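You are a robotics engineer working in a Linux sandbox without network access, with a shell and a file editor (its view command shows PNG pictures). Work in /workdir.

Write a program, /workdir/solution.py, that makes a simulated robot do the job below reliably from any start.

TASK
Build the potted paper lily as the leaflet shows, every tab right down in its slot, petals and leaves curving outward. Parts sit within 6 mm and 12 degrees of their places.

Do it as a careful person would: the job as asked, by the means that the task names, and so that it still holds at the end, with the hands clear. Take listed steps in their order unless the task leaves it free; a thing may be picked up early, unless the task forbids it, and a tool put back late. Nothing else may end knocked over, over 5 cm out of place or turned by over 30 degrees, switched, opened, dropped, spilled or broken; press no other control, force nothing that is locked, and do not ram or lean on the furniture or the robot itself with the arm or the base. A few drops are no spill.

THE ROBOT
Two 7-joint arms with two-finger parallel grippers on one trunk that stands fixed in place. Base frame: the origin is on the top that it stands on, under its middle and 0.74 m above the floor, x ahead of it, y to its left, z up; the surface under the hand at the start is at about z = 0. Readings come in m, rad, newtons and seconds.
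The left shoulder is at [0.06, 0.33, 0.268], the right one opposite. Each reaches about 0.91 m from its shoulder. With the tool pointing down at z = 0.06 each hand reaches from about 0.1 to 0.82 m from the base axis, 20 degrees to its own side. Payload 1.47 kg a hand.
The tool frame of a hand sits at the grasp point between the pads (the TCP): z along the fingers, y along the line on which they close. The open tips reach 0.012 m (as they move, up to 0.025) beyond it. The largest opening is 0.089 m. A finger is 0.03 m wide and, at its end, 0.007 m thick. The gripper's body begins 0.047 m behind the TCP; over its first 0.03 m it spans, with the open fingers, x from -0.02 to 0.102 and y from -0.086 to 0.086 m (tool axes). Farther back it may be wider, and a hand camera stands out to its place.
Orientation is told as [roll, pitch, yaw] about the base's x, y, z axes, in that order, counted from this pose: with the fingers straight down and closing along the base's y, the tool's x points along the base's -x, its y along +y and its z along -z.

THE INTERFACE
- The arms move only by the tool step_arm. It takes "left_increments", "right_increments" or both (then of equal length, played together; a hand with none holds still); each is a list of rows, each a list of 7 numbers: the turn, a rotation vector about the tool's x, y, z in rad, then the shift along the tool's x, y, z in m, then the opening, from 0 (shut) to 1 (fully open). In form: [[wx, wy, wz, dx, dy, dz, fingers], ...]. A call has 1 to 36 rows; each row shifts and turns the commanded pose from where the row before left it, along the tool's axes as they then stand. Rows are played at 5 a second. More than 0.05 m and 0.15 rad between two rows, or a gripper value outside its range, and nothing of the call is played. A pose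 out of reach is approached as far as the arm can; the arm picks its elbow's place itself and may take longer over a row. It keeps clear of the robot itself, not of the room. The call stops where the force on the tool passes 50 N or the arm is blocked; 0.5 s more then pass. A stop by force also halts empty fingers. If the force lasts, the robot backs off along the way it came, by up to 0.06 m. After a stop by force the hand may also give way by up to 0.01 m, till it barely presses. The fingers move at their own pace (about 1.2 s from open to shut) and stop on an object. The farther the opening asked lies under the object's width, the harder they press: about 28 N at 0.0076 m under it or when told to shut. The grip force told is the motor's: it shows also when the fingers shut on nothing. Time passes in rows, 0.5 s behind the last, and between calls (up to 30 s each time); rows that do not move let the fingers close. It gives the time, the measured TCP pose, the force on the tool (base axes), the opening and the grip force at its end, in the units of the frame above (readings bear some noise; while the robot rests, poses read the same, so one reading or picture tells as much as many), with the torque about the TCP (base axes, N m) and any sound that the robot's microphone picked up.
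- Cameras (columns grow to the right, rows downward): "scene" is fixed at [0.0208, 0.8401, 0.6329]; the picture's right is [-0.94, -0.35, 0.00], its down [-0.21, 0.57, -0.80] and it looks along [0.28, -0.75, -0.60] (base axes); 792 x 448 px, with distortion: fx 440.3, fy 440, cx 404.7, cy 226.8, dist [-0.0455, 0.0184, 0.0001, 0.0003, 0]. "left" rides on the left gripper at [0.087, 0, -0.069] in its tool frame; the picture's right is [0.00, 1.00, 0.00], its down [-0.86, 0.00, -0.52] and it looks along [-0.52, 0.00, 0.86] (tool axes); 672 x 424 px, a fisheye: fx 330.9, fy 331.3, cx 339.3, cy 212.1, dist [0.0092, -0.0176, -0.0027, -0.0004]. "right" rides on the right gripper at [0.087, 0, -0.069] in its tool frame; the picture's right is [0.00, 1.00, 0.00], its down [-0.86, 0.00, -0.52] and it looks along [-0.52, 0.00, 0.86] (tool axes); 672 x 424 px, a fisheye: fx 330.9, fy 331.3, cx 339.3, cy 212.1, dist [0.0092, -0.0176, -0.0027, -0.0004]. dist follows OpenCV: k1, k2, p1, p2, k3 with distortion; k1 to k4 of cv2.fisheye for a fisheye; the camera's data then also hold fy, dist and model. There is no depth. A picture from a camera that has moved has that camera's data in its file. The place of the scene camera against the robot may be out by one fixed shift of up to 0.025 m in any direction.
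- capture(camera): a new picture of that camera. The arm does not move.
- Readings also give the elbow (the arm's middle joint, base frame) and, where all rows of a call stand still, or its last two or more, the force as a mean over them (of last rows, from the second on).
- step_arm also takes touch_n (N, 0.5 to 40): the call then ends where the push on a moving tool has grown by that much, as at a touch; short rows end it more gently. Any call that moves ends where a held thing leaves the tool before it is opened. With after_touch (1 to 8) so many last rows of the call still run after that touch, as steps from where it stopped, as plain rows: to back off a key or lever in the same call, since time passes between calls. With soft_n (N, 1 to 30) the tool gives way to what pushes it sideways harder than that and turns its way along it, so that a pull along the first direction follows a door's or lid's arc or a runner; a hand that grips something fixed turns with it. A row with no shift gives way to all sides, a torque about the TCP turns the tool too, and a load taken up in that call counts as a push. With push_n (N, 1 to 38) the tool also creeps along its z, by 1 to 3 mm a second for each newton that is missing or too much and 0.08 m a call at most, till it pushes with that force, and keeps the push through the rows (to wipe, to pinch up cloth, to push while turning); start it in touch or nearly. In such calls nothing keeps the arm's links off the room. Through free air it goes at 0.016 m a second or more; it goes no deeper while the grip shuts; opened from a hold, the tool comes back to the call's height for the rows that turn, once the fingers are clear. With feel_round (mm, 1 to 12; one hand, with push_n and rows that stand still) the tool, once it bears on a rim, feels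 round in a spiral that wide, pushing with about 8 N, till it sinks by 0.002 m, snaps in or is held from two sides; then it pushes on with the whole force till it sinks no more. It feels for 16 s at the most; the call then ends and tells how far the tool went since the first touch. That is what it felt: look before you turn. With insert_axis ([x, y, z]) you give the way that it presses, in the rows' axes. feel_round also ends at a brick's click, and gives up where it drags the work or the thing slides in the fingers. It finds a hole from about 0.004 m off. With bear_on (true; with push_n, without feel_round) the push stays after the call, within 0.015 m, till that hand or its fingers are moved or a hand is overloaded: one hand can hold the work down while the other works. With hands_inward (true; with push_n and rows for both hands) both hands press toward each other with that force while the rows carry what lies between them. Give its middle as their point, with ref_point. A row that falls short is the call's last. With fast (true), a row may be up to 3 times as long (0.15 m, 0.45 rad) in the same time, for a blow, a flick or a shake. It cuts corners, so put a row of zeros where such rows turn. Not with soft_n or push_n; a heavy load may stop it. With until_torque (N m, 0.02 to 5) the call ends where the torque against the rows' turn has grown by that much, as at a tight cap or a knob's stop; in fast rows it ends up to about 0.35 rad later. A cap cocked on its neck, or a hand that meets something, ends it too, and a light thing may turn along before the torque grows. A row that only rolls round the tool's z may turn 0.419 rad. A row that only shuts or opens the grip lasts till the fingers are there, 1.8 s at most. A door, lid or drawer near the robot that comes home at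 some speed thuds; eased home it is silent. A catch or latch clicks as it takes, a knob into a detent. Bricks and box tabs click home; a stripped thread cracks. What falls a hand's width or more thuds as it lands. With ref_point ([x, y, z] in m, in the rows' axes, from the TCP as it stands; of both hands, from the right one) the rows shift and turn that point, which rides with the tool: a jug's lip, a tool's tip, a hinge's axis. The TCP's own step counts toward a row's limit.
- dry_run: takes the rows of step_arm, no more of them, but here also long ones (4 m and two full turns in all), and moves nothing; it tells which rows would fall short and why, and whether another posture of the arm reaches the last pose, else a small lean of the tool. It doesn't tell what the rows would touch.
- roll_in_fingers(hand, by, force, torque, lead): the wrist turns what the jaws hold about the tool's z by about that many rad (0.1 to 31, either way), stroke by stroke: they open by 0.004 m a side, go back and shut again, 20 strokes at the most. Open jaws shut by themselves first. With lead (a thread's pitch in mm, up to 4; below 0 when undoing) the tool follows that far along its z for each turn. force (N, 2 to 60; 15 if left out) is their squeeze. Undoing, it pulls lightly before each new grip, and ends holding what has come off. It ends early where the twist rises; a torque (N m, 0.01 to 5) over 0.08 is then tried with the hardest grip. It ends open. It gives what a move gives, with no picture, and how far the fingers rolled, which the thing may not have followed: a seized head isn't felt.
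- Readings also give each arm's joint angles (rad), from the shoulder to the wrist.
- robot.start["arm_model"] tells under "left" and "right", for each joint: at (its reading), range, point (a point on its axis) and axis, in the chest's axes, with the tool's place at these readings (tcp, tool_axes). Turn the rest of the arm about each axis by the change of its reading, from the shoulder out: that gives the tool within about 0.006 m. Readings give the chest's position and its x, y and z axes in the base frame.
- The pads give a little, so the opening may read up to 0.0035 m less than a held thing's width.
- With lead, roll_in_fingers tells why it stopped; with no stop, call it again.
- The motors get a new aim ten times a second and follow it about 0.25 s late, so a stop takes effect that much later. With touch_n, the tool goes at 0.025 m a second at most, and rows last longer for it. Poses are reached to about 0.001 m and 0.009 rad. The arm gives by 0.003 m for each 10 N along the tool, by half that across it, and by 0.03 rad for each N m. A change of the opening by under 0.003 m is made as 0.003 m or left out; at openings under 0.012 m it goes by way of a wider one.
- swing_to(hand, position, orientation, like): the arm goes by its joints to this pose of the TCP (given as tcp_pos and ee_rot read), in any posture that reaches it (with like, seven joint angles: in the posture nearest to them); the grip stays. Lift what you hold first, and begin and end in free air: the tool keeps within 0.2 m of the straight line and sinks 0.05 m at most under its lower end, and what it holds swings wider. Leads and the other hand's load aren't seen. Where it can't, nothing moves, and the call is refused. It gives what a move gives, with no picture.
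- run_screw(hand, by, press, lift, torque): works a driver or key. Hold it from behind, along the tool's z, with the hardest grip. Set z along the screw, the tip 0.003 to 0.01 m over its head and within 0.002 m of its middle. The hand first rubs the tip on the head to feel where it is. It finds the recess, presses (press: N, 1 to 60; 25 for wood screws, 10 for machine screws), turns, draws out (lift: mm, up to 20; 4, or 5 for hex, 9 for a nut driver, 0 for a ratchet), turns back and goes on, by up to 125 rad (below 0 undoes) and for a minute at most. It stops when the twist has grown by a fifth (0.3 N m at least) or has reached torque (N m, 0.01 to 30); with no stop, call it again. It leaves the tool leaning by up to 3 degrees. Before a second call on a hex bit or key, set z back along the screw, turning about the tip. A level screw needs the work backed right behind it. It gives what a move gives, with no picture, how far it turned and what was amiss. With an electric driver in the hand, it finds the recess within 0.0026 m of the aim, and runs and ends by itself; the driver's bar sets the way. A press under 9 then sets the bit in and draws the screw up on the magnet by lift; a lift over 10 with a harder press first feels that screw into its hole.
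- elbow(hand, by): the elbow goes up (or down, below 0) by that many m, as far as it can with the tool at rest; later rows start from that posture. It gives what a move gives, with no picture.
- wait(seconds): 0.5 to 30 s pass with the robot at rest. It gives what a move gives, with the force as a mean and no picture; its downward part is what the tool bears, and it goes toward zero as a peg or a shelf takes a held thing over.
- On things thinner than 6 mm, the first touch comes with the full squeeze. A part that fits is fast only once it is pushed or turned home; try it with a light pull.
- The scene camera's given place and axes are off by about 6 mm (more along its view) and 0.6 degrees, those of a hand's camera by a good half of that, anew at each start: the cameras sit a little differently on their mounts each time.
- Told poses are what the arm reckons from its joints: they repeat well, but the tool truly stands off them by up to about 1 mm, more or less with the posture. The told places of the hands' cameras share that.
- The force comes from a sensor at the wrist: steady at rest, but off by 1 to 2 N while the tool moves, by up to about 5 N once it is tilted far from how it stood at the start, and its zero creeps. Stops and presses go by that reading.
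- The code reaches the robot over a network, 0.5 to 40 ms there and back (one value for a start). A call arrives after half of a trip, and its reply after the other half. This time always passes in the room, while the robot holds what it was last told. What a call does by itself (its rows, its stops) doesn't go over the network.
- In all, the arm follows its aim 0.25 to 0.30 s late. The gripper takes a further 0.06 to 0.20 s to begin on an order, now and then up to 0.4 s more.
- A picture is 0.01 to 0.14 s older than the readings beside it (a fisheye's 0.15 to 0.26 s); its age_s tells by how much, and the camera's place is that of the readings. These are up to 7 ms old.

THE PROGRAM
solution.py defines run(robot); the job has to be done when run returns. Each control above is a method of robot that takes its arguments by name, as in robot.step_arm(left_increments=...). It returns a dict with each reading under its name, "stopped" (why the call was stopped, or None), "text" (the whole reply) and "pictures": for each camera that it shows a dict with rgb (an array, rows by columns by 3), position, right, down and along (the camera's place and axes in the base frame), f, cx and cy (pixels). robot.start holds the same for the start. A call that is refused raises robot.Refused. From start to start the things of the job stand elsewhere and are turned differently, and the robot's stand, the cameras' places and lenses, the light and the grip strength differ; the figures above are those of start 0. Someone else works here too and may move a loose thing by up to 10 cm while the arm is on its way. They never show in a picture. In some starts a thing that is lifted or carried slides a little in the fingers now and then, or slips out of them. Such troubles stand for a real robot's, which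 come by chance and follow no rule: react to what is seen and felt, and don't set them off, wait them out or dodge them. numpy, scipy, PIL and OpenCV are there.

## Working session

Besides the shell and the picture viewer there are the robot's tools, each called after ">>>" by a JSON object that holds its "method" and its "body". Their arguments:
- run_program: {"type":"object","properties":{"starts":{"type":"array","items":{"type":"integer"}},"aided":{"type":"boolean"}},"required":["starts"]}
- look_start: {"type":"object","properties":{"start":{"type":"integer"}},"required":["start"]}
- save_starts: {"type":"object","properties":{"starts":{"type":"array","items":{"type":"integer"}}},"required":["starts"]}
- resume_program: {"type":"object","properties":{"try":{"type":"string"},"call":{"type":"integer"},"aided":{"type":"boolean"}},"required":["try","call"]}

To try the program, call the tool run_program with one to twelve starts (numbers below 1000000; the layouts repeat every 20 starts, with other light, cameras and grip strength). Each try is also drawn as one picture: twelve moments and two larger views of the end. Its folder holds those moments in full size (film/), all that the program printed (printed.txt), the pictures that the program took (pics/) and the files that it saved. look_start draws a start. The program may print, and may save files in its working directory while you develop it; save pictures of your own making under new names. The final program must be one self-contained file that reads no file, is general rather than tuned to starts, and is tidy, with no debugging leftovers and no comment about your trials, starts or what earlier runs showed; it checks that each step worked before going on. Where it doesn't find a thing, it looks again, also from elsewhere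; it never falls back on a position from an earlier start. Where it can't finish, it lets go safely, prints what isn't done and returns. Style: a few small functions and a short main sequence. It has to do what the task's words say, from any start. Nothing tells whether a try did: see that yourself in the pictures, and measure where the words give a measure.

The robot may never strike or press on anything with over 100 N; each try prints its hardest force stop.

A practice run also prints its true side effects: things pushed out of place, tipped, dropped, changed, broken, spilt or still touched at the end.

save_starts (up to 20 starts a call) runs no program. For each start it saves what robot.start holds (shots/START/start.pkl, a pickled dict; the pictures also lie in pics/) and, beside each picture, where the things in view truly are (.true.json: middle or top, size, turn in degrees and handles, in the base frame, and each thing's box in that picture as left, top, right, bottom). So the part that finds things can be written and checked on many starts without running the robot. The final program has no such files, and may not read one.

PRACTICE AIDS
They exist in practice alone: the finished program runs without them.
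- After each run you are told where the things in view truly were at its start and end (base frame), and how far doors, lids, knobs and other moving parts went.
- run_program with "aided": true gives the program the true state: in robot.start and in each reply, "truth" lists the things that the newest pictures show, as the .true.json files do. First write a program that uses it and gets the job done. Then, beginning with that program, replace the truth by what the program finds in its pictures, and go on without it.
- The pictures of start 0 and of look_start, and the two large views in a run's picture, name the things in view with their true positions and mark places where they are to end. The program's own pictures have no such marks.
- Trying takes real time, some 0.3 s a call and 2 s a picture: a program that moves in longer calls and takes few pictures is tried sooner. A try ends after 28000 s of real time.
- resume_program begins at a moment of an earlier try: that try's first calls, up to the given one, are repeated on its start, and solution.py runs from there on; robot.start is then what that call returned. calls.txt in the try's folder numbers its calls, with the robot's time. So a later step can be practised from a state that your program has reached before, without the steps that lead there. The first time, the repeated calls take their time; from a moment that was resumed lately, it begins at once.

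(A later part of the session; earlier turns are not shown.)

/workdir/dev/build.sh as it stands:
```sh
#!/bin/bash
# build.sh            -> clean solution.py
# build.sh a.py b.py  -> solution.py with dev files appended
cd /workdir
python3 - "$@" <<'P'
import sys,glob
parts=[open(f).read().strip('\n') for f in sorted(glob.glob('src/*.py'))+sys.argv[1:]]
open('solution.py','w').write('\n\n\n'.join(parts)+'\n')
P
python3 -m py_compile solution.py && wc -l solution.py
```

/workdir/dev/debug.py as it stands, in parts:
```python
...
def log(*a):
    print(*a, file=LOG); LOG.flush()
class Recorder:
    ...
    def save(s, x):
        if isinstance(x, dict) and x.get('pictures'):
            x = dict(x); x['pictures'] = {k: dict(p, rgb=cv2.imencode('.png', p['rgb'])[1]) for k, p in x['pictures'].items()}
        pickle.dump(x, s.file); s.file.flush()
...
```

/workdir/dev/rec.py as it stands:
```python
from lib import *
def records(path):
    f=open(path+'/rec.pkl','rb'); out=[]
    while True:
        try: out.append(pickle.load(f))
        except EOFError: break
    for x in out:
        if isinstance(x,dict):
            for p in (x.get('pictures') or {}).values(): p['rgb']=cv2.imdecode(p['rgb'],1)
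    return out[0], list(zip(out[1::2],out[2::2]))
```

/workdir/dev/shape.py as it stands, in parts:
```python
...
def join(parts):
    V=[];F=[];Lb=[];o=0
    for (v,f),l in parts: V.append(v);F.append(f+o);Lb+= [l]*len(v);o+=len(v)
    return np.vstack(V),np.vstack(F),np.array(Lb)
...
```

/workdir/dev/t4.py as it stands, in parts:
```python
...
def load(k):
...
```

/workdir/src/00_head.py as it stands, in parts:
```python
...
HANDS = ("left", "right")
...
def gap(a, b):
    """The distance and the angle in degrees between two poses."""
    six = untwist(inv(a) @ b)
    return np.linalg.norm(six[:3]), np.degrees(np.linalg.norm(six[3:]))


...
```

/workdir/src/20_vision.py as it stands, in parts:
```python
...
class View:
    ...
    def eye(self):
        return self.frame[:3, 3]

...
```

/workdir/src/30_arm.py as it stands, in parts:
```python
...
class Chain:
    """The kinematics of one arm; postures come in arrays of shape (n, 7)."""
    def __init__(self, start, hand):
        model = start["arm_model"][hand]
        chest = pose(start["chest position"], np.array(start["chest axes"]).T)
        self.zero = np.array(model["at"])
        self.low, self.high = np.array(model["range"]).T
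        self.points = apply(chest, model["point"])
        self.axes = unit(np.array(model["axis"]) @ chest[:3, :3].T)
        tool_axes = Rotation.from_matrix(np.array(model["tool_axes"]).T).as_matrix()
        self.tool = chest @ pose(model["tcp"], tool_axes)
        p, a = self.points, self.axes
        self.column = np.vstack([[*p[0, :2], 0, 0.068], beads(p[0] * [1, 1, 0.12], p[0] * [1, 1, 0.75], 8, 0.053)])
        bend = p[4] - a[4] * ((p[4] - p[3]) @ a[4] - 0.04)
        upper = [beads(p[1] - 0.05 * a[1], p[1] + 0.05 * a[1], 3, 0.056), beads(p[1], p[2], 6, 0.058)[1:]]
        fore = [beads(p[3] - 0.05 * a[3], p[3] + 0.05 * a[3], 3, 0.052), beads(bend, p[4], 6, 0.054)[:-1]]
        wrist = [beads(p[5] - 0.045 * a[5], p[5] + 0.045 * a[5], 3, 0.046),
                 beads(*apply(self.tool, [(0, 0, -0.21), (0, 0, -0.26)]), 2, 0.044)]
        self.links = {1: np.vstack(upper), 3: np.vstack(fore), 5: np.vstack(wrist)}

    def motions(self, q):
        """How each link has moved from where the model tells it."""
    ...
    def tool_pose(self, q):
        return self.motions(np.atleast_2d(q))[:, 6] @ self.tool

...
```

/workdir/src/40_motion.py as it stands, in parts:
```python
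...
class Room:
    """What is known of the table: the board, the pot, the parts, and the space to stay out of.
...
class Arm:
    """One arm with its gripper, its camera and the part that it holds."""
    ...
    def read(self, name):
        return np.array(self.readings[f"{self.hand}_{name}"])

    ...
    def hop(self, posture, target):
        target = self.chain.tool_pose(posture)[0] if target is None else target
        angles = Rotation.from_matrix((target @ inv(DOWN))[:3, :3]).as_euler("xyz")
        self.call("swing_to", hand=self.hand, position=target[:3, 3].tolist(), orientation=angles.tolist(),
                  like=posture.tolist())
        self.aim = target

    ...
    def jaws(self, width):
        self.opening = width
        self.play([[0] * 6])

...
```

```bash
cd /workdir/dev && cat > t14.py <<'E'
from rec import *
import glob
np.set_printoptions(precision=2,suppress=True,linewidth=200)
tot=np.zeros(4)
for d in glob.glob('../runs/013_*'):
    s,R=records(d); rd=dict(s); c=Chain(s,'left'); i=0; prev=False
    for i,((name,kw),r) in enumerate(R):
        bad=isinstance(r,str)
        if kw['hand']=='left':
            q0=np.array(rd['left_joint angles']); q1=np.array(kw['like']); T=c.tool_pose(np.array([q0,q1]))
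            if bad and not prev: print(q0,q1,T[0,:3,3],T[1,:3,3],np.array(gap(*T)),[isinstance(x[1],str) for x in R[i+1:i+3]],r[:22])
            if not bad:
                tot+=(1,q0[5]<0<q1[5],q1[5]<0,abs(q1[5])<.15)
                dq=np.abs(np.array(r['left_joint angles'])-q1).max()
                if dq>.25: print('   far',q0,q1,np.array(r['left_joint angles']))
        if not bad: rd.update(r)
        prev=bad
print(tot)
E
python3 t14.py
```

```text
   far [ 0.39 -0.32  0.18  2.25 -1.   -0.45  1.93] [-0.56 -1.   -0.55  1.88 -1.78 -0.03  0.8 ] [-1.12 -0.74 -0.51  1.89 -1.37 -0.48  0.78]
   far [-0.12 -0.76  0.04  2.1  -1.33 -0.29  1.05] [-0.32 -1.13  0.28  1.99 -1.25  0.18  0.53] [ 0.29 -0.96  0.29  1.97 -1.7   0.67  0.61]
   far [ 0.57 -0.86  0.35  1.85 -1.    0.78 -0.5 ] [ 0.16 -1.15  0.63  2.14 -0.36  1.01 -0.27] [ 0.65 -0.86  0.54  2.09 -0.84  1.27  0.08]
   far [ 0.25 -1.09  0.3   2.47 -1.55  0.78  0.29] [ 0.04 -1.12  0.85  2.23 -0.71  0.53  0.15] [ 0.75 -0.58  0.65  2.15 -1.42  1.14  0.51]
[ 0.83 -0.59 -0.13  2.16 -1.55  0.99  0.82] [ 0.1  -0.62  0.57  2.52 -2.4   1.15  2.06] [0.5 0.2 0.6] [0.46 0.11 0.57] [ 0.1 46.3] [True, True] it found no way there;
   far [-0.17 -0.69  0.17  2.14 -0.35  0.21 -1.35] [ 0.12 -1.27  0.03  2.04 -0.67  0.21 -0.37] [-1.37 -0.79 -0.4   1.5  -1.27 -1.36  1.41]
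   far [-0.17 -0.57 -0.16  2.19  1.03  0.35  0.6 ] [-0.3  -1.02 -0.09  2.06  0.44  0.58  0.35] [ 1.02 -0.76 -0.1   1.41  1.95 -1.21 -1.77]
   far [ 1.02 -0.76 -0.1   1.41  1.95 -1.21 -1.77] [ 1.02 -0.72 -0.06  1.71  1.75 -0.93 -1.64] [ 0.39 -0.7   0.04  1.62  2.4  -0.61 -2.01]
   far [ 0.39 -0.7   0.04  1.62  2.4  -0.61 -2.01] [ 0.38 -0.54 -0.02  1.77  1.38  0.56 -2.57] [-0.12 -0.56  0.21  1.76  1.6   0.8  -2.58]
   far [-0.12 -0.56  0.21  1.76  1.6   0.8  -2.58] [-0.22 -0.29  0.23  2.13  2.33  1.73 -1.91] [-1.22  1.23  2.23  2.05  1.47  0.51 -2.27]
[-0.54 -0.71 -0.27  1.89  0.67  2.44 -0.15] [ 0.04 -0.43 -0.72  2.52  1.63  2.66 -1.13] [0.18 0.32 0.53] [0.23 0.33 0.58] [  0.07 110.05] [True, True] it found no way there;
   far [-0.27  0.04 -0.18  1.71 -1.35  1.28 -0.12] [-0.34 -0.06  0.27  1.79 -1.47  1.8  -0.2 ] [-0.07 -0.06  0.02  1.79 -1.48  1.81 -0.2 ]
   far [-0.27 -0.35  0.12  1.64 -0.73  0.21  0.07] [ 0.06 -0.86 -0.58  2.06 -0.28 -0.57 -1.25] [-1.46 -0.4  -0.08  1.85 -0.72 -1.05  0.15]
   far [-0.51 -0.22 -0.56  2.28  0.79  0.34 -0.79] [-0.19 -0.89 -0.64  2.3   0.63 -0.17 -0.51] [-1.06 -0.6  -0.18  2.16  1.73  0.43 -1.19]
   far [ 0.13 -0.46 -0.56  1.81 -0.39  1.86  0.48] [ 0.59 -1.12 -0.25  1.8  -0.01  2.16 -1.39] [-0.7  -0.86 -0.15  1.75  0.32  2.34 -2.41]
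   far [-0.26 -0.17 -0.76  2.17 -2.41  0.38  0.78] [-0.36 -1.1  -1.1   1.65 -1.7   0.47 -0.54] [-0.58 -0.65 -1.37  1.7  -1.09  0.03 -0.71]
   far [-0.14 -0.52  0.5   2.   -0.75 -0.48 -1.56] [-0.13 -0.92  0.5   1.98 -0.41 -0.31 -1.53] [ 0.01 -0.84  0.67  1.97  0.5  -0.31 -2.49]
   far [-0.03 -0.66  0.31  2.    2.08  0.14 -0.89] [-0.15 -1.34  0.15  1.31  0.96 -0.26 -1.43] [-1.51 -0.64 -1.03  1.41  2.57  0.94 -0.99]
   far [-0.01 -0.76  0.27  2.24 -2.33 -0.15  0.31] [ 0.08 -0.64 -0.04  2.44 -2.08 -0.19 -0.04] [ 0.1  -0.62 -0.02  2.38 -2.36 -0.18  0.27]
   far [ 0.56 -0.73 -0.99  1.88 -0.88 -0.26  0.19] [ 0.7  -1.36 -0.68  2.06 -0.07 -0.15  0.18] [ 0.23 -0.41 -1.38  1.62 -1.17 -1.1   2.21]
   far [-0.52 -0.32 -1.54  2.11  1.13  0.14 -0.96] [-0.51 -0.9  -1.11  2.36  1.09  1.23 -0.17] [-1.06 -0.39 -0.83  2.33  1.42  1.75 -0.31]
   far [ 0.06 -0.62  0.17  1.77 -0.2   1.83  0.14] [ 0.02 -1.01  0.04  1.54 -0.41  0.04 -0.75] [ 0.39 -0.97  0.09  1.43 -1.26  0.27 -0.23]
[ 0.43 -0.39  0.41  2.38 -0.62  1.42 -1.17] [ 0.43 -0.2   0.73  2.53 -1.06  2.46 -0.59] [0.37 0.2  0.28] [0.26 0.29 0.43] [ 0.2  74.21] [True, True] it found no way there;
   far [-0.41 -0.46 -0.88  2.07  0.45  0.47  1.96] [-0.34 -1.05 -0.55  2.16  0.16 -0.3   1.22] [-0.6  -0.82 -0.77  1.99 -1.09 -0.44  2.62]
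[ 0.03 -0.37 -0.61  1.46 -0.75  2.43 -0.52] [-0.01  0.19 -0.5   1.27 -1.78  1.8  -1.26] [0.11 0.6  0.53] [0.35 0.72 0.75] [ 0.34 81.8 ] [True, True] it found no way there;
   far [-0.54 -0.41  0.48  2.01 -0.33  1.13 -1.08] [-0.06 -0.92 -0.47  2.3  -0.98 -0.22  0.26] [-0.54 -0.73 -0.35  2.14 -1.41 -0.57  0.92]
[-0.01 -0.77 -0.26  2.32 -0.26  1.57 -0.81] [-0.26 -0.56  0.24  2.42 -1.62  2.46 -1.74] [0.3  0.46 0.34] [0.16 0.51 0.59] [  0.29 107.81] [True, True] it found no way there;
[ 0.18 -0.35  0.38  1.75 -0.93  1.14  0.72] [ 1.14 -0.42  0.16  2.29 -2.34  1.98 -0.75] [0.52 0.18 0.62] [0.3  0.08 0.72] [  0.27 123.02] [True, True] it found no way there;
   far [ 0.26 -0.36  0.44  2.03 -0.82  0.58 -0.66] [-0.01 -1.    0.09  2.26  0.86  0.71 -0.29] [ 1.19 -0.74 -0.26  1.7   2.51 -0.86 -2.31]
   far [ 0.18 -0.59 -0.24  2.22 -0.6  -0.85 -0.96] [ 0.1  -1.05 -0.28  2.06 -0.69 -0.28 -0.95] [-0.17 -0.93 -0.36  1.87 -1.3  -0.48 -0.15]
   far [ 0.07 -0.93 -0.1   1.88 -0.27  0.73 -0.91] [-0.12 -1.3   0.17  1.43  0.7  -0.03 -2.08] [-1.6  -0.72 -0.86  1.45  2.59  1.2  -1.97]
   far [ 0.61 -0.48 -0.28  1.72  1.31  0.01 -0.41] [ 0.29 -0.52 -0.15  2.29 -0.29 -0.95  0.01] [-0.28 -0.84  0.25  2.18  2.73  0.66 -2.59]
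[ 0.86 -0.48 -0.21  1.54 -1.24  1.34 -0.12] [ 0.81 -1.38 -0.49  0.96 -1.17  1.04 -0.39] [0.48 0.33 0.76] [-0.03  0.97  0.73] [ 0.82 74.62] [True, True] it found no way there;
[-0.07 -0.43 -0.81  2.08  0.97  2.12  0.5 ] [ 0.08 -0.45 -0.45  2.46  1.71  1.51  1.05] [0.31 0.4  0.5 ] [0.47 0.26 0.5 ] [ 0.21 50.85] [True, False] it found no way there;
[-0.12 -0.35 -1.28  1.75  0.64  1.11 -1.6 ] [-0.07 -0.39 -1.87  2.22  1.29  2.15 -0.23] [0.21 0.84 0.48] [0.12 0.67 0.45] [  0.2  132.05] [True, True] it found no way there;
[-0.06 -0.07 -0.79  1.54  0.02  2.49 -1.55] [ 0.06 -0.3  -1.01  1.64  0.46  2.89 -1.55] [0.22 0.51 0.45] [0.13 0.44 0.54] [ 0.15 41.67] [True, True] it found no way there;
   far [ 0.43 -0.25  0.31  1.99  0.94  0.63 -0.27] [ 0.21 -0.88 -0.4   1.68  1.45  0.11 -0.31] [-0.59 -0.67 -0.3   1.71  1.91  0.65 -0.21]
[ 0.19 -0.48 -0.07  2.16  1.66  1.38  0.74] [0.2  0.33 0.46 1.62 2.03 2.09 0.99] [0.41 0.07 0.61] [ 0.33 -0.09  0.64] [ 0.18 77.2 ] [True, True] it found no way there;
   far [ 0.4  -0.55  0.17  2.42  1.6   1.34  0.38] [ 0.59 -1.01 -0.17  2.19  0.95  1.47 -1.08] [ 0.7  -0.51 -0.31  1.76 -2.16 -1.49  1.96]
   far [ 0.7  -0.51 -0.31  1.76 -2.16 -1.49  1.96] [ 0.18 -0.75  0.27  2.09 -0.82 -1.3   0.5 ] [-0.38 -0.88  0.38  2.03 -0.63 -1.55  0.86]
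   far [-0.65 -0.65 -0.48  1.85  0.12  1.23 -1.25] [-0.55 -1.32 -0.29  1.6   1.36  0.83 -1.06] [-1.61 -0.76 -0.72  1.66  2.4   1.76 -0.82]
   far [ 0.26 -0.57 -0.05  1.51 -0.34  2.27  0.22] [ 0.35 -0.6  -0.18  1.86 -0.14  0.88  0.03] [-2.01 -0.32  1.23  0.91 -2.2  -1.44  2.67]
   far [-0.02 -0.33  0.52  1.61 -1.6   0.46  0.55] [ 0.27 -0.85  0.04  1.93 -1.58  0.12  0.49] [-0.26 -0.82  0.2   1.63 -2.41 -0.27  1.64]
[1030.   72.  279.  111.]
```

```bash
cd /workdir/dev && cat > t15.py <<'E'
from rec import *
import glob
np.set_printoptions(precision=2,suppress=True,linewidth=220)
def jac(c,q):
    m=c.motions(q[None])[0]; t=(m[6]@c.tool)[:3,3]; ax=(m[:,:3,:3]@c.axes[...,None])[...,0]; p=(m[:,:3,:3]@c.points[...,None])[...,0]+m[:,:3,3]
    return np.c_[np.cross(ax,t-p),.3*ax].T,p
rows=[]
for d in glob.glob('../runs/01[2-9]_*')+glob.glob('../runs/009*'):
    s,R=records(d); rd=dict(s); C={h:Chain(s,h) for h in HANDS}; prev=False
    for i,((name,kw),r) in enumerate(R):
        bad=isinstance(r,str)
        if name=='swing_to' and not (bad and prev and '013' in d):
            h=kw['hand']; q0=np.array(rd[h+'_joint angles']); q1=np.array(kw['like']); c=C[h]
            dq=9 if bad else np.abs(np.array(r[h+'_joint angles'])-q1).max()
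            J,p=jac(c,q1); T=c.tool_pose(np.array([q0,q1])); sd=1 if h=='left' else -1
            rows.append(np.r_[dq,q0,q1,np.linalg.svd(J)[1][-1],p[3]*(1,sd,1),p[5]*(1,sd,1),T[1,:3,3]*(1,sd,1),T[1,:3,2]*(1,sd,1),T[0,2,2],sd])
        if not bad: rd.update(r)
        prev=bad
A=np.array(rows); np.save('/tmp/hops.npy',A)
import matplotlib; matplotlib.use('Agg'); import matplotlib.pyplot as P
E
python3 t15.py 2>&1 | tail -1; cat > t16.py <<'E'
import numpy as np,cv2
A=np.load('/tmp/hops.npy'); N=['dq']+['a%d'%i for i in range(1,8)]+['q%d'%i for i in range(1,8)]+'sv ex ey ez wx wy wz tx ty tz zx zy zz zz0 side'.split()
def plot(a,b,S=330):
    x,y=A[:,N.index(a)],A[:,N.index(b)]; im=np.full((S,S,3),255,np.uint8); u=(15+(S-30)*(x-x.min())/np.ptp(x)).astype(int); v=(S-15-(S-30)*(y-y.min())/np.ptp(y)).astype(int)
    for m,c,r in ((A[:,0]<.2,(170,170,170),1),((A[:,0]>=.2)&(A[:,0]<9),(255,0,0),3),(A[:,0]==9,(0,0,255),3)):
        for i in np.flatnonzero(m): cv2.circle(im,(u[i],v[i]),r,c,-1)
    cv2.putText(im,f'{a} {x.min():.2f}..{x.max():.2f} / {b} {y.min():.2f}..{y.max():.2f}',(3,12),0,.42,(0,0,0),1); cv2.rectangle(im,(0,0),(S-1,S-1),(0,0,0)); return im
P=[plot(*p.split()) for p in ('ex ey','ex ez','wx wz','wx wy','q2 q4','q5 q6','zx zz','zz0 zz','tx tz','q6 q7','sv q6','q1 q3')]
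cv2.imwrite('../view/a.png',np.vstack([np.hstack(P[i:i+4]) for i in (0,4,8)]))
E
python3 t16.py
```

```text
ModuleNotFoundError: No module named 'matplotlib'
```

View /workdir/view/a.png

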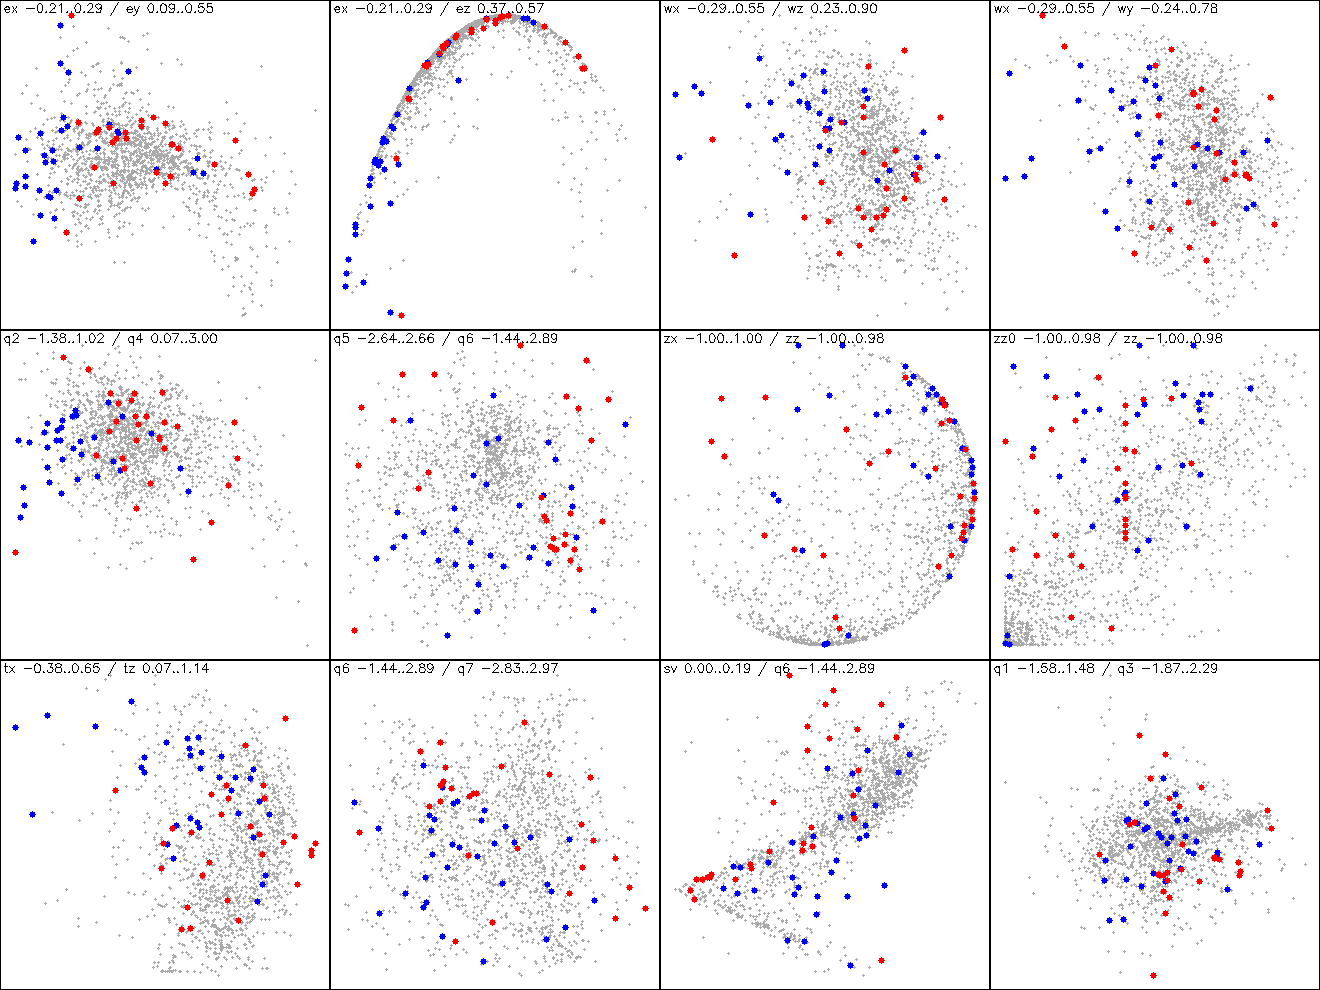

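```bash
cd /workdir && head -3 runs/012_start18/calls.txt | cut -c1-150; sed -n 388,394p runs/012_start18/calls.txt | cut -c1-150; cat > dev/e8.py <<'E'
def _run(robot):
    start = pickle.load(open('/workdir/runs/012_start18/rec.pkl', 'rb')) if 'arm_model' not in robot.start else robot.start
    room, readings = Room(), dict(robot.start); robot.start = start
    arms = left, right = [Arm(robot, readings, room, hand) for hand in HANDS]
    left.other, right.other = right, left
    g = np.random.default_rng(3)
    room.distance = lambda p, ignore=None: np.min([p[..., 2] - 0.25, np.maximum(p[..., 2] - 0.33, 0.46 - p[..., 0]), 0.62 - p[..., 0], 0.8 + p[..., 1]], 0)
    arm = right; home = np.array([0.53, -0.65, -0.63, 1.96, 1.75, -0.67, 0.84])
    def tr(q):
        try: arm.hop(np.array(q), None); return True
        except Refusal: return False
    tr(home)
    for phase in range(2):
        log('PHASE', phase); g = np.random.default_rng(3)
        T = [[0.08, -0.63, -0.56, 2.15, 1.1, -0.06, 0.53], [0.22, -0.57, -0.4, 2.25, 1.05, 0.1, 0.78], [-0.01, -0.52, -0.47, 1.88, 0.88, 0.41, 0.68]]
        T += [home + np.eye(7)[j] * d for j, d in ((5, .3), (5, .6), (5, 1), (5, 1.5), (4, -.4), (4, -.8), (4, -1.4), (4, .6), (6, 1), (6, -1), (0, -.5), (2, .6))]
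        T += [home + g.normal((0, .2, .2, 0, -.5, .7, 0), (.2, .1, .2, .15, .6, .6, .6)) for _ in range(25)]
        for q in T:
            ok = tr(q); d = np.abs(arm.posture - q).max(); back = tr(home) if ok else None
            log('TEST', np.round(q, 2), ok, back, round(d, 2) if ok else '')
            if ok and not back:
                for k in range(8):
                    if tr(home + g.normal(0, .1, 7)) and tr(home): break
        if phase == 0: arm.jaws(0.03); arm.jaws(0.005)
E
dev/build.sh dev/debug.py dev/e8.py
```

```text
1 2.4 s swing_to
2 4.7 s swing_to
3 5.7 s wait
388 603.8 s step_arm
389 604.5 s step_arm
390 608.0 s swing_to
391 609.5 s swing_to
392 611.1 s swing_to
393 612.9 s swing_to
394 614.0 s swing_to
1476 solution.py
```

```bash
cd /workdir && python3 - <<'E'
import pickle
s=pickle.load(open('runs/012_start18/rec.pkl','rb'))
m={k:s[k] for k in ('arm_model','chest position','chest axes')}
t=open('dev/e8.py').read().replace("pickle.load(open('/workdir/runs/012_start18/rec.pkl', 'rb')) if 'arm_model' not in robot.start else robot.start","dict(robot.start, **MODEL)")
open('dev/e8.py','w').write('MODEL = '+repr(m)+'\n'+t)
E
dev/build.sh dev/debug.py dev/e8.py
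```

```text
1477 solution.py
```

>>> {"method": "resume_program", "body": {"try": "012_start18", "call": 390, "aided": true}}

```text
start 18: the program ran to its end; ended at 749 s after 123 calls; force stops 0; side effects: lily petal is still touched; picture: runs/014_start18/film.png
truly, at the start (base frame, m): leaf spray middle [0.41, -0.416, 0.035], turned -90.0 degrees; stamen bunch middle [0.427, -0.153, 0.019], turned 112.0 degrees; lily petal middle [0.157, -0.082, 0.008], turned -101.0 degrees; lily petal middle [0.3, 0.005, 0.048], turned 0.0 degrees; lily petal middle [0.216, 0.212, 0.008], turned -80.0 degrees; lily petal middle [0.3, -0.385, 0.048], turned 0.0 degrees; lily petal middle [0.3, -0.455, 0.048], turned 0.0 degrees; lily petal middle [0.148, -0.489, 0.008], turned -28.0 degrees; lily pot middle [0.315, -0.225, 0.065], turned -90.0 degrees; lily project board middle [0.36, -0.225, 0.012], turned -90.0 degrees; lily leaflet middle [0.636, -0.315, 0.133], turned -92.0 degrees
truly, at the end (base frame, m): leaf spray middle [0.315, -0.303, 0.076], turned -90.0 degrees; stamen bunch middle [0.314, -0.224, 0.157], turned -29.0 degrees; lily petal middle [0.428, -0.296, 0.041], turned 144.0 degrees; lily petal middle [0.264, -0.196, 0.145], turned 150.0 degrees; lily petal middle [0.366, -0.195, 0.145], turned 30.0 degrees; lily petal middle [0.315, -0.283, 0.145], turned -90.0 degrees; lily petal middle [0.315, -0.166, 0.145], turned 90.0 degrees; lily petal middle [0.481, -0.65, 0.565], turned 62.0 degrees
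real 146
```

```bash
cd /workdir && grep -E "TEST|PHASE" runs/014_start18/log.txt | awk '/PHASE 1/{exit} {print}' | cut -c1-100; grep -c . runs/014_start18/log.txt; grep TEST runs/014_start18/log.txt | awk '{print $(NF-2),$(NF-1)}' | tail -40 | cut -c1-12 | tr '\n' ','; grep -v -E "TEST|SETB" runs/014_start18/log.txt | awk 'NR>1' | grep swing | awk '{print $5,$6,$7,$8}' | sort -k3 -n | head -3
```

```text
PHASE 0
TEST [ 0.08 -0.63 -0.56  2.15  1.1  -0.06  0.53] False None 
TEST [ 0.22 -0.57 -0.4   2.25  1.05  0.1   0.78] False None 
TEST [-0.01 -0.52 -0.47  1.88  0.88  0.41  0.68] False None 
TEST [ 0.53 -0.65 -0.63  1.96  1.75 -0.37  0.84] True True 0.02
TEST [ 0.53 -0.65 -0.63  1.96  1.75 -0.07  0.84] True True 0.04
TEST [ 0.53 -0.65 -0.63  1.96  1.75  0.33  0.84] True True 0.03
TEST [ 0.53 -0.65 -0.63  1.96  1.75  0.83  0.84] False None 
TEST [ 0.53 -0.65 -0.63  1.96  1.35 -0.67  0.84] True True 0.05
TEST [ 0.53 -0.65 -0.63  1.96  0.95 -0.67  0.84] True True 0.03
TEST [ 0.53 -0.65 -0.63  1.96  0.35 -0.67  0.84] True True 0.02
TEST [ 0.53 -0.65 -0.63  1.96  2.35 -0.67  0.84] True True 0.02
TEST [ 0.53 -0.65 -0.63  1.96  1.75 -0.67  1.84] True True 0.05
TEST [ 0.53 -0.65 -0.63  1.96  1.75 -0.67 -0.16] True True 0.02
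TEST [ 0.03 -0.65 -0.63  1.96  1.75 -0.67  0.84] True True 0.01
TEST [ 0.53 -0.65 -0.03  1.96  1.75 -0.67  0.84] True True 0.01
TEST [ 0.94 -0.71 -0.35  1.87  0.98 -0.1  -0.37] False None 
TEST [ 0.48 -0.54  0.23  1.99  1.04 -0.14  0.44] False None 
TEST [ 0.32 -0.49 -0.33  1.92  1.82 -0.09  0.85] True True 0.04
TEST [ 0.84 -0.4  -0.53  1.93  1.57  1.19  0.68] False None 
TEST [ 0.48 -0.35 -0.61  1.92  1.78  0.38  0.89] True True 0.01
TEST [ 0.66 -0.73 -0.23  1.82  0.25  0.2   1.26] False None 
TEST [ 0.44 -0.56 -0.42  1.95  2.09  0.48  0.96] True True 0.02
TEST [ 0.75 -0.47 -0.62  2.05  1.6  -0.1   0.37] False None 
TEST [ 0.58 -0.7  -0.29  2.03  0.27  0.07  0.26] False None 
TEST [ 0.68 -0.65 -0.61  2.07  1.94 -1.26  0.54] True True 0.05
TEST [ 0.6  -0.51 -0.11  1.78  1.46 -0.6   1.68] True True 0.02
TEST [ 0.53 -0.49 -0.77  2.21  1.7   0.48  1.52] False None 
TEST [ 0.6  -0.51 -0.59  1.84  2.07 -0.85  0.48] True True 0.02
TEST [ 0.47 -0.43 -0.31  1.77  0.21  0.03  1.57] False None 
TEST [ 0.68 -0.43 -0.49  2.    1.1   0.52  0.36] False None 
TEST [ 0.56 -0.46 -0.32  1.99  2.78  0.93  1.74] False None 
TEST [ 0.12 -0.48 -0.55  2.04 -0.12  0.73  1.48] False None 
TEST [ 0.27 -0.55 -0.59  1.97  1.63  1.26  0.72] False None 
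TEST [ 0.68 -0.43 -0.08  2.07  2.07 -0.62  0.72] True True 0.01
TEST [ 0.37 -0.3  -0.3   1.91  0.98  0.32  0.42] False None 
TEST [ 0.34 -0.4   0.06  1.92  0.92 -0.67  0.04] True True 0.07
TEST [ 0.63 -0.36 -0.43  2.01  1.32  0.11 -0.08] False None 
TEST [ 0.44 -0.44 -0.59  1.89  0.76 -0.17  1.35] False None 
TEST [ 0.45 -0.47 -0.27  2.06  2.27 -1.22  1.35] True True 0.03
TEST [ 0.43 -0.44 -0.26  2.12  1.87  0.12  1.81] False None 
245
0.53] False,0.78] False,0.68] False,True True,True True,True True,0.84] False,True True,True True,True True,True True,True True,True True,True True,True True,-0.37] False,0.44] False,True True,0.68] False,True True,1.26] False,True True,0.37] False,0.26] False,True True,True True,1.52] False,True True,1.57] False,0.36] False,1.74] False,1.48] False,0.72] False,True True,0.42] False,True True,-0.08] False,1.35] False,True True,1.81] False,[ 222.7 -801. 562.1]
[ 224.3 -800.5 562.3]
[ 415.8 -692.9 641.
```

```bash
cd /workdir/dev && cat > t17.py <<'E'
from rec import *
np.set_printoptions(precision=2,suppress=True,linewidth=220)
s=pickle.load(open('../runs/012_start18/rec.pkl','rb')); c=Chain(s,'right'); home=np.array([0.53, -0.65, -0.63, 1.96, 1.75, -0.67, 0.84])
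H=c.tool_pose(home)[0]; print(H[:3,3],H[:3,2],H[:3,0])
out=[]
for l in open('../runs/014_start18/log.txt'):
    if 'PHASE 1' in l: break
    if l.startswith('TEST'):
        q=np.array(l[l.index('[')+1:l.index(']')].split(),float); T=c.tool_pose(q)[0]; ok='True' in l
        tilt=np.degrees(np.arccos(H[2,:3]@T[2,:3]))
        out.append(f'{int(ok)} p{T[:3,3]} z{T[:3,2]} rot {gap(H,T)[1]:.0f} tilt {tilt:.0f}')
print('\n'.join(sorted(out)))
E
python3 t17.py; grep swing ../runs/014_start18/log.txt | grep -v -E "REFUSED|SETB" | awk '{t=$2-p; p=$2; if (t>2.6) print t,$0}' | cut -c1-150 | head
```

```text
[ 0.43 -0.66  0.56] [ 0.79 -0.57 -0.2 ] [-0.28 -0.04 -0.96]
0 p[ 0.4  -0.26  0.88] z[0.85 0.46 0.27] rot 96 tilt 78
0 p[ 0.43 -0.69  0.6 ] z[ 0.9  -0.43 -0.02] rot 60 tilt 58
0 p[ 0.44 -0.07  0.75] z[0.82 0.54 0.19] rot 110 tilt 92
0 p[ 0.45 -0.06  0.67] z[0.04 0.98 0.18] rot 128 tilt 41
0 p[ 0.46 -0.35  0.72] z[0.51 0.79 0.35] rot 99 tilt 47
0 p[ 0.47 -0.28  0.83] z[0.82 0.42 0.39] rot 125 tilt 120
0 p[ 0.48 -0.29  0.78] z[0.93 0.34 0.15] rot 136 tilt 129
0 p[ 0.48 -0.6   0.7 ] z[ 0.99 -0.1  -0.03] rot 77 tilt 68
0 p[ 0.49 -0.37  0.75] z[0.64 0.6  0.48] rot 86 tilt 43
0 p[ 0.5  -0.58  0.49] z[ 0.69 -0.18 -0.7 ] rot 91 tilt 70
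0 p[ 0.52 -0.22  0.79] z[0.51 0.32 0.79] rot 138 tilt 99
0 p[ 0.54 -0.49  0.55] z[ 0.99  0.01 -0.17] rot 67 tilt 50
0 p[ 0.54 -0.57  0.72] z[ 0.96 -0.26  0.14] rot 44 tilt 39
0 p[ 0.55 -0.32  0.82] z[0.97 0.17 0.18] rot 77 tilt 63
0 p[ 0.58 -0.22  0.59] z[ 0.72  0.67 -0.17] rot 111 tilt 69
0 p[ 0.59 -0.3   0.54] z[ 0.95  0.31 -0.07] rot 67 tilt 49
0 p[ 0.59 -0.45  0.48] z[ 0.94  0.33 -0.02] rot 64 tilt 40
0 p[ 0.61 -0.41  0.55] z[ 0.99  0.11 -0.11] rot 63 tilt 41
0 p[ 0.62 -0.3   0.58] z[ 0.93  0.34 -0.12] rot 109 tilt 87
0 p[ 0.63 -0.31  0.61] z[ 0.91  0.36 -0.2 ] rot 106 tilt 79
1 p[ 0.22 -0.8   0.56] z[ 0.42 -0.88 -0.2 ] rot 29 tilt nan
1 p[ 0.35 -0.61  0.45] z[ 0.44 -0.65 -0.61] rot 37 tilt 37
1 p[ 0.37 -0.49  0.43] z[ 0.45 -0.56 -0.7 ] rot 42 tilt 36
1 p[ 0.39 -0.62  0.83] z[ 0.68 -0.45  0.58] rot 80 tilt 79
1 p[ 0.4  -0.69  0.72] z[ 0.72 -0.64  0.27] rot 46 tilt 45
1 p[ 0.42 -0.69  0.64] z[ 0.75 -0.66  0.03] rot 23 tilt 23
1 p[ 0.43 -0.66  0.56] z[ 0.79 -0.57 -0.2 ] rot 57 tilt 56
1 p[ 0.43 -0.66  0.56] z[ 0.79 -0.57 -0.2 ] rot 57 tilt 56
1 p[ 0.45 -0.36  0.69] z[ 0.98 -0.15  0.08] rot 34 tilt 21
1 p[ 0.45 -0.57  0.48] z[ 0.85 -0.3  -0.44] rot 34 tilt 34
1 p[ 0.45 -0.59  0.53] z[ 0.75 -0.52 -0.42] rot 18 tilt 17
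1 p[ 0.48 -0.36  0.78] z[ 0.95 -0.13  0.27] rot 47 tilt 37
1 p[ 0.48 -0.62  0.6 ] z[ 0.93 -0.36 -0.05] rot 17 tilt 9
1 p[ 0.5  -0.32  0.79] z[ 0.89 -0.15  0.43] rot 110 tilt 110
1 p[ 0.51 -0.24  0.49] z[ 0.94  0.04 -0.35] rot 45 tilt 16
1 p[ 0.52 -0.57  0.64] z[ 0.99 -0.11  0.11] rot 34 tilt 18
1 p[ 0.53 -0.48  0.69] z[0.92 0.23 0.31] rot 57 tilt 30
1 p[ 0.54 -0.35  0.73] z[0.82 0.38 0.43] rot 72 tilt 39
1 p[ 0.55 -0.47  0.66] z[ 0.99 -0.07  0.08] rot 36 tilt 17
1 p[ 0.62 -0.43  0.61] z[0.96 0.26 0.09] rot 54 tilt 18
603.7 1 603.7 swing r [ 430.  -664.3  561. ] q [ 0.49 -0.63 -0.61  1.96  1.76 -0.64  0.85] F [0.7, -0.1, 2.4] w 0.0056 20.1 dq 0.040 
3.2 55 668.5 swing r [ 499.5 -313.2  792.5] q [ 0.28 -0.4   0.11  1.93  0.92 -0.66  0.07] F [1.3, -0.9, 3.3] w 0.0056 19.4 dq 0.066 
3.6 67 677.5 swing r [ 483.2 -621.7  597.9] q [ 0.52 -0.65 -0.62  1.97  1.72 -0.37  0.88] F [1.3, -0.3, 2.4] w 0.0056 3.3 dq 0.036 
2.8 98 721.6 swing r [ 541.8 -355.6  726. ] q [ 0.42 -0.56 -0.41  1.96  2.1   0.48  0.96] F [2.0, -1.5, 3.1] w 0.0056 3.1 dq 0.020 
2.8 99 724.4 swing r [ 429.4 -664.4  561.9] q [ 0.49 -0.64 -0.62  1.96  1.77 -0.64  0.84] F [0.4, 0.0, 2.4] w 0.0056 3.7 dq 0.036 
3.2 117 743.2 swing r [ 500.2 -313.5  792.6] q [ 0.33 -0.4   0.07  1.93  0.91 -0.66  0.05] F [0.9, -1.2, 3.3] w 0.0056 2.9 dq 0.018 /workdir/dev/t17.py:10: RuntimeWarning: invalid value encountered in arccos
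  tilt=np.degrees(np.arccos(H[2,:3]@T[2,:3]))
```

View /workdir/runs/014_start18/film.png

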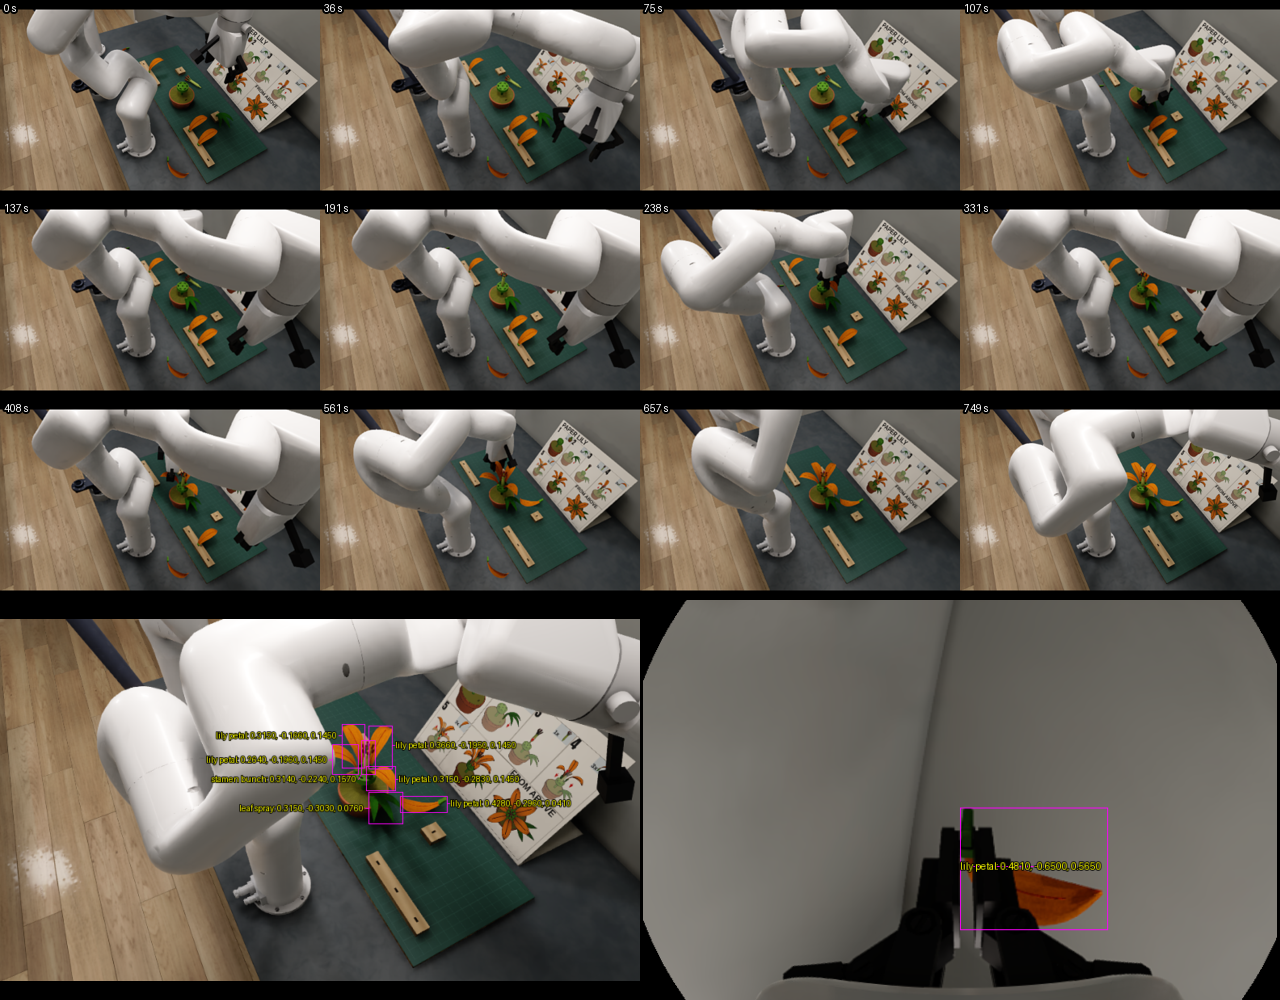

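```bash
cd /workdir && sed -i 's/    tr(home)$/    arm.swing(home)/; s/if phase == 0: arm.jaws(0.03); arm.jaws(0.005)/if phase == 0: arm.jaws(0)/' dev/e8.py && dev/build.sh dev/debug.py dev/e8.py
```

```text
1477 solution.py
```

>>> {"method": "run_program", "body": {"starts": [18], "aided": true}}

```text
start 18: the program crashed; ended at 0 s after 0 calls; force stops 0; side effects: none; picture: runs/015_start18/film.png
truly, at the start (base frame, m): leaf spray middle [0.41, -0.416, 0.035], turned -90.0 degrees; stamen bunch middle [0.427, -0.153, 0.019], turned 112.0 degrees; lily petal middle [0.157, -0.082, 0.008], turned -101.0 degrees; lily petal middle [0.3, 0.005, 0.048], turned 0.0 degrees; lily petal middle [0.216, 0.212, 0.008], turned -80.0 degrees; lily petal middle [0.3, -0.385, 0.048], turned 0.0 degrees; lily petal middle [0.3, -0.455, 0.048], turned 0.0 degrees; lily petal middle [0.148, -0.489, 0.008], turned -28.0 degrees; lily pot middle [0.315, -0.225, 0.065], turned -90.0 degrees; lily project board middle [0.36, -0.225, 0.012], turned -90.0 degrees; lily leaflet middle [0.636, -0.315, 0.133], turned -92.0 degrees
truly, at the end (base frame, m): leaf spray middle [0.41, -0.416, 0.035], turned -90.0 degrees; stamen bunch middle [0.427, -0.153, 0.019], turned 112.0 degrees; lily petal middle [0.157, -0.082, 0.008], turned -101.0 degrees; lily petal middle [0.3, 0.005, 0.048], turned 0.0 degrees; lily petal middle [0.216, 0.212, 0.008], turned -80.0 degrees; lily petal middle [0.3, -0.385, 0.048], turned 0.0 degrees; lily petal middle [0.3, -0.455, 0.048], turned 0.0 degrees; lily petal middle [0.148, -0.489, 0.008], turned -28.0 degrees; lily pot middle [0.315, -0.225, 0.065], turned -90.0 degrees; lily project board middle [0.36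, -0.225, 0.012], turned -90.0 degrees; lily leaflet middle [0.636, -0.315, 0.133], turned -92.0 degrees
Traceback (most recent call last):
  File "solution.py", line 1450, in run
    _run(REC[0]); print('real', round(time.time() - t))
    ~~~~^^^^^^^^
  File "solution.py", line 1465, in _run
    arm.swing(home)
    ~~~~~~~~~^^^^^^
  File "solution.py", line 844, in swing
    for via in self.route(goal, detour):
               ~~~~~~~~~~^^^^^^^^^^^^^^
  File "solution.py", line 838, in route
    raise Setback(f"the {self.hand} arm finds no free way")
<run_path>.Setback: the right arm finds no free way
```

```bash
cd /workdir && for d in 014 015; do grep -E "TEST|PHASE" runs/${d}_start18/log.txt | awk '/PHASE/{printf "\n";next} /False None/{printf "x";next} {printf "."}'; done
```

```text
xxx...x........xx.x.x.xx..x.xxxxx.x.xx.x
xxx...x........xx.x.x.xx..x.xxxxx.x.xx.x
```

```bash
cd /workdir && sed -i 's/p\[..., 2\] - 0.25, np.maximum(p\[..., 2\] - 0.33, 0.46 - p\[..., 0\]), 0.62/p[..., 2] - 0.15, np.maximum(p[..., 2] - 0.27, 0.52 - p[..., 0]), 0.68/; s/    arm.swing(home)/    left.swing(np.array([-0.57, -0.48, -0.32, 2.03, -0.14, 1.57, 0.71])); arm.swing(home)/' dev/e8.py && dev/build.sh dev/debug.py dev/e8.py
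```

```text
1477 solution.py
```

>>> {"method": "run_program", "body": {"starts": [18], "aided": true}}

```text
start 18: the program ran to its end; ended at 335 s after 165 calls; force stops 0; side effects: none; picture: runs/016_start18/film.png
truly, at the start (base frame, m): leaf spray middle [0.41, -0.416, 0.035], turned -90.0 degrees; stamen bunch middle [0.427, -0.153, 0.019], turned 112.0 degrees; lily petal middle [0.157, -0.082, 0.008], turned -101.0 degrees; lily petal middle [0.3, 0.005, 0.048], turned 0.0 degrees; lily petal middle [0.216, 0.212, 0.008], turned -80.0 degrees; lily petal middle [0.3, -0.385, 0.048], turned 0.0 degrees; lily petal middle [0.3, -0.455, 0.048], turned 0.0 degrees; lily petal middle [0.148, -0.489, 0.008], turned -28.0 degrees; lily pot middle [0.315, -0.225, 0.065], turned -90.0 degrees; lily project board middle [0.36, -0.225, 0.012], turned -90.0 degrees; lily leaflet middle [0.636, -0.315, 0.133], turned -92.0 degrees
truly, at the end (base frame, m): leaf spray middle [0.41, -0.416, 0.035], turned -90.0 degrees; stamen bunch middle [0.427, -0.153, 0.019], turned 112.0 degrees; lily petal middle [0.157, -0.082, 0.008], turned -101.0 degrees; lily petal middle [0.3, 0.005, 0.048], turned 0.0 degrees; lily petal middle [0.216, 0.212, 0.008], turned -80.0 degrees; lily petal middle [0.3, -0.385, 0.048], turned 0.0 degrees; lily petal middle [0.3, -0.455, 0.048], turned 0.0 degrees; lily petal middle [0.148, -0.489, 0.008], turned -28.0 degrees
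real 211
```

```bash
cd /workdir && for d in 014 016; do grep -E "TEST|PHASE" runs/${d}_start18/log.txt | awk '/PHASE/{printf "\n";next} /False None/{printf "x";next} {printf "."}'; done
```

```text
xxx...x........xx.x.x.xx..x.xxxxx.x.xx.x
xxx...x........xx.x.x.xx..x.xxxxx.x.xx.x
........................................
........................................
```

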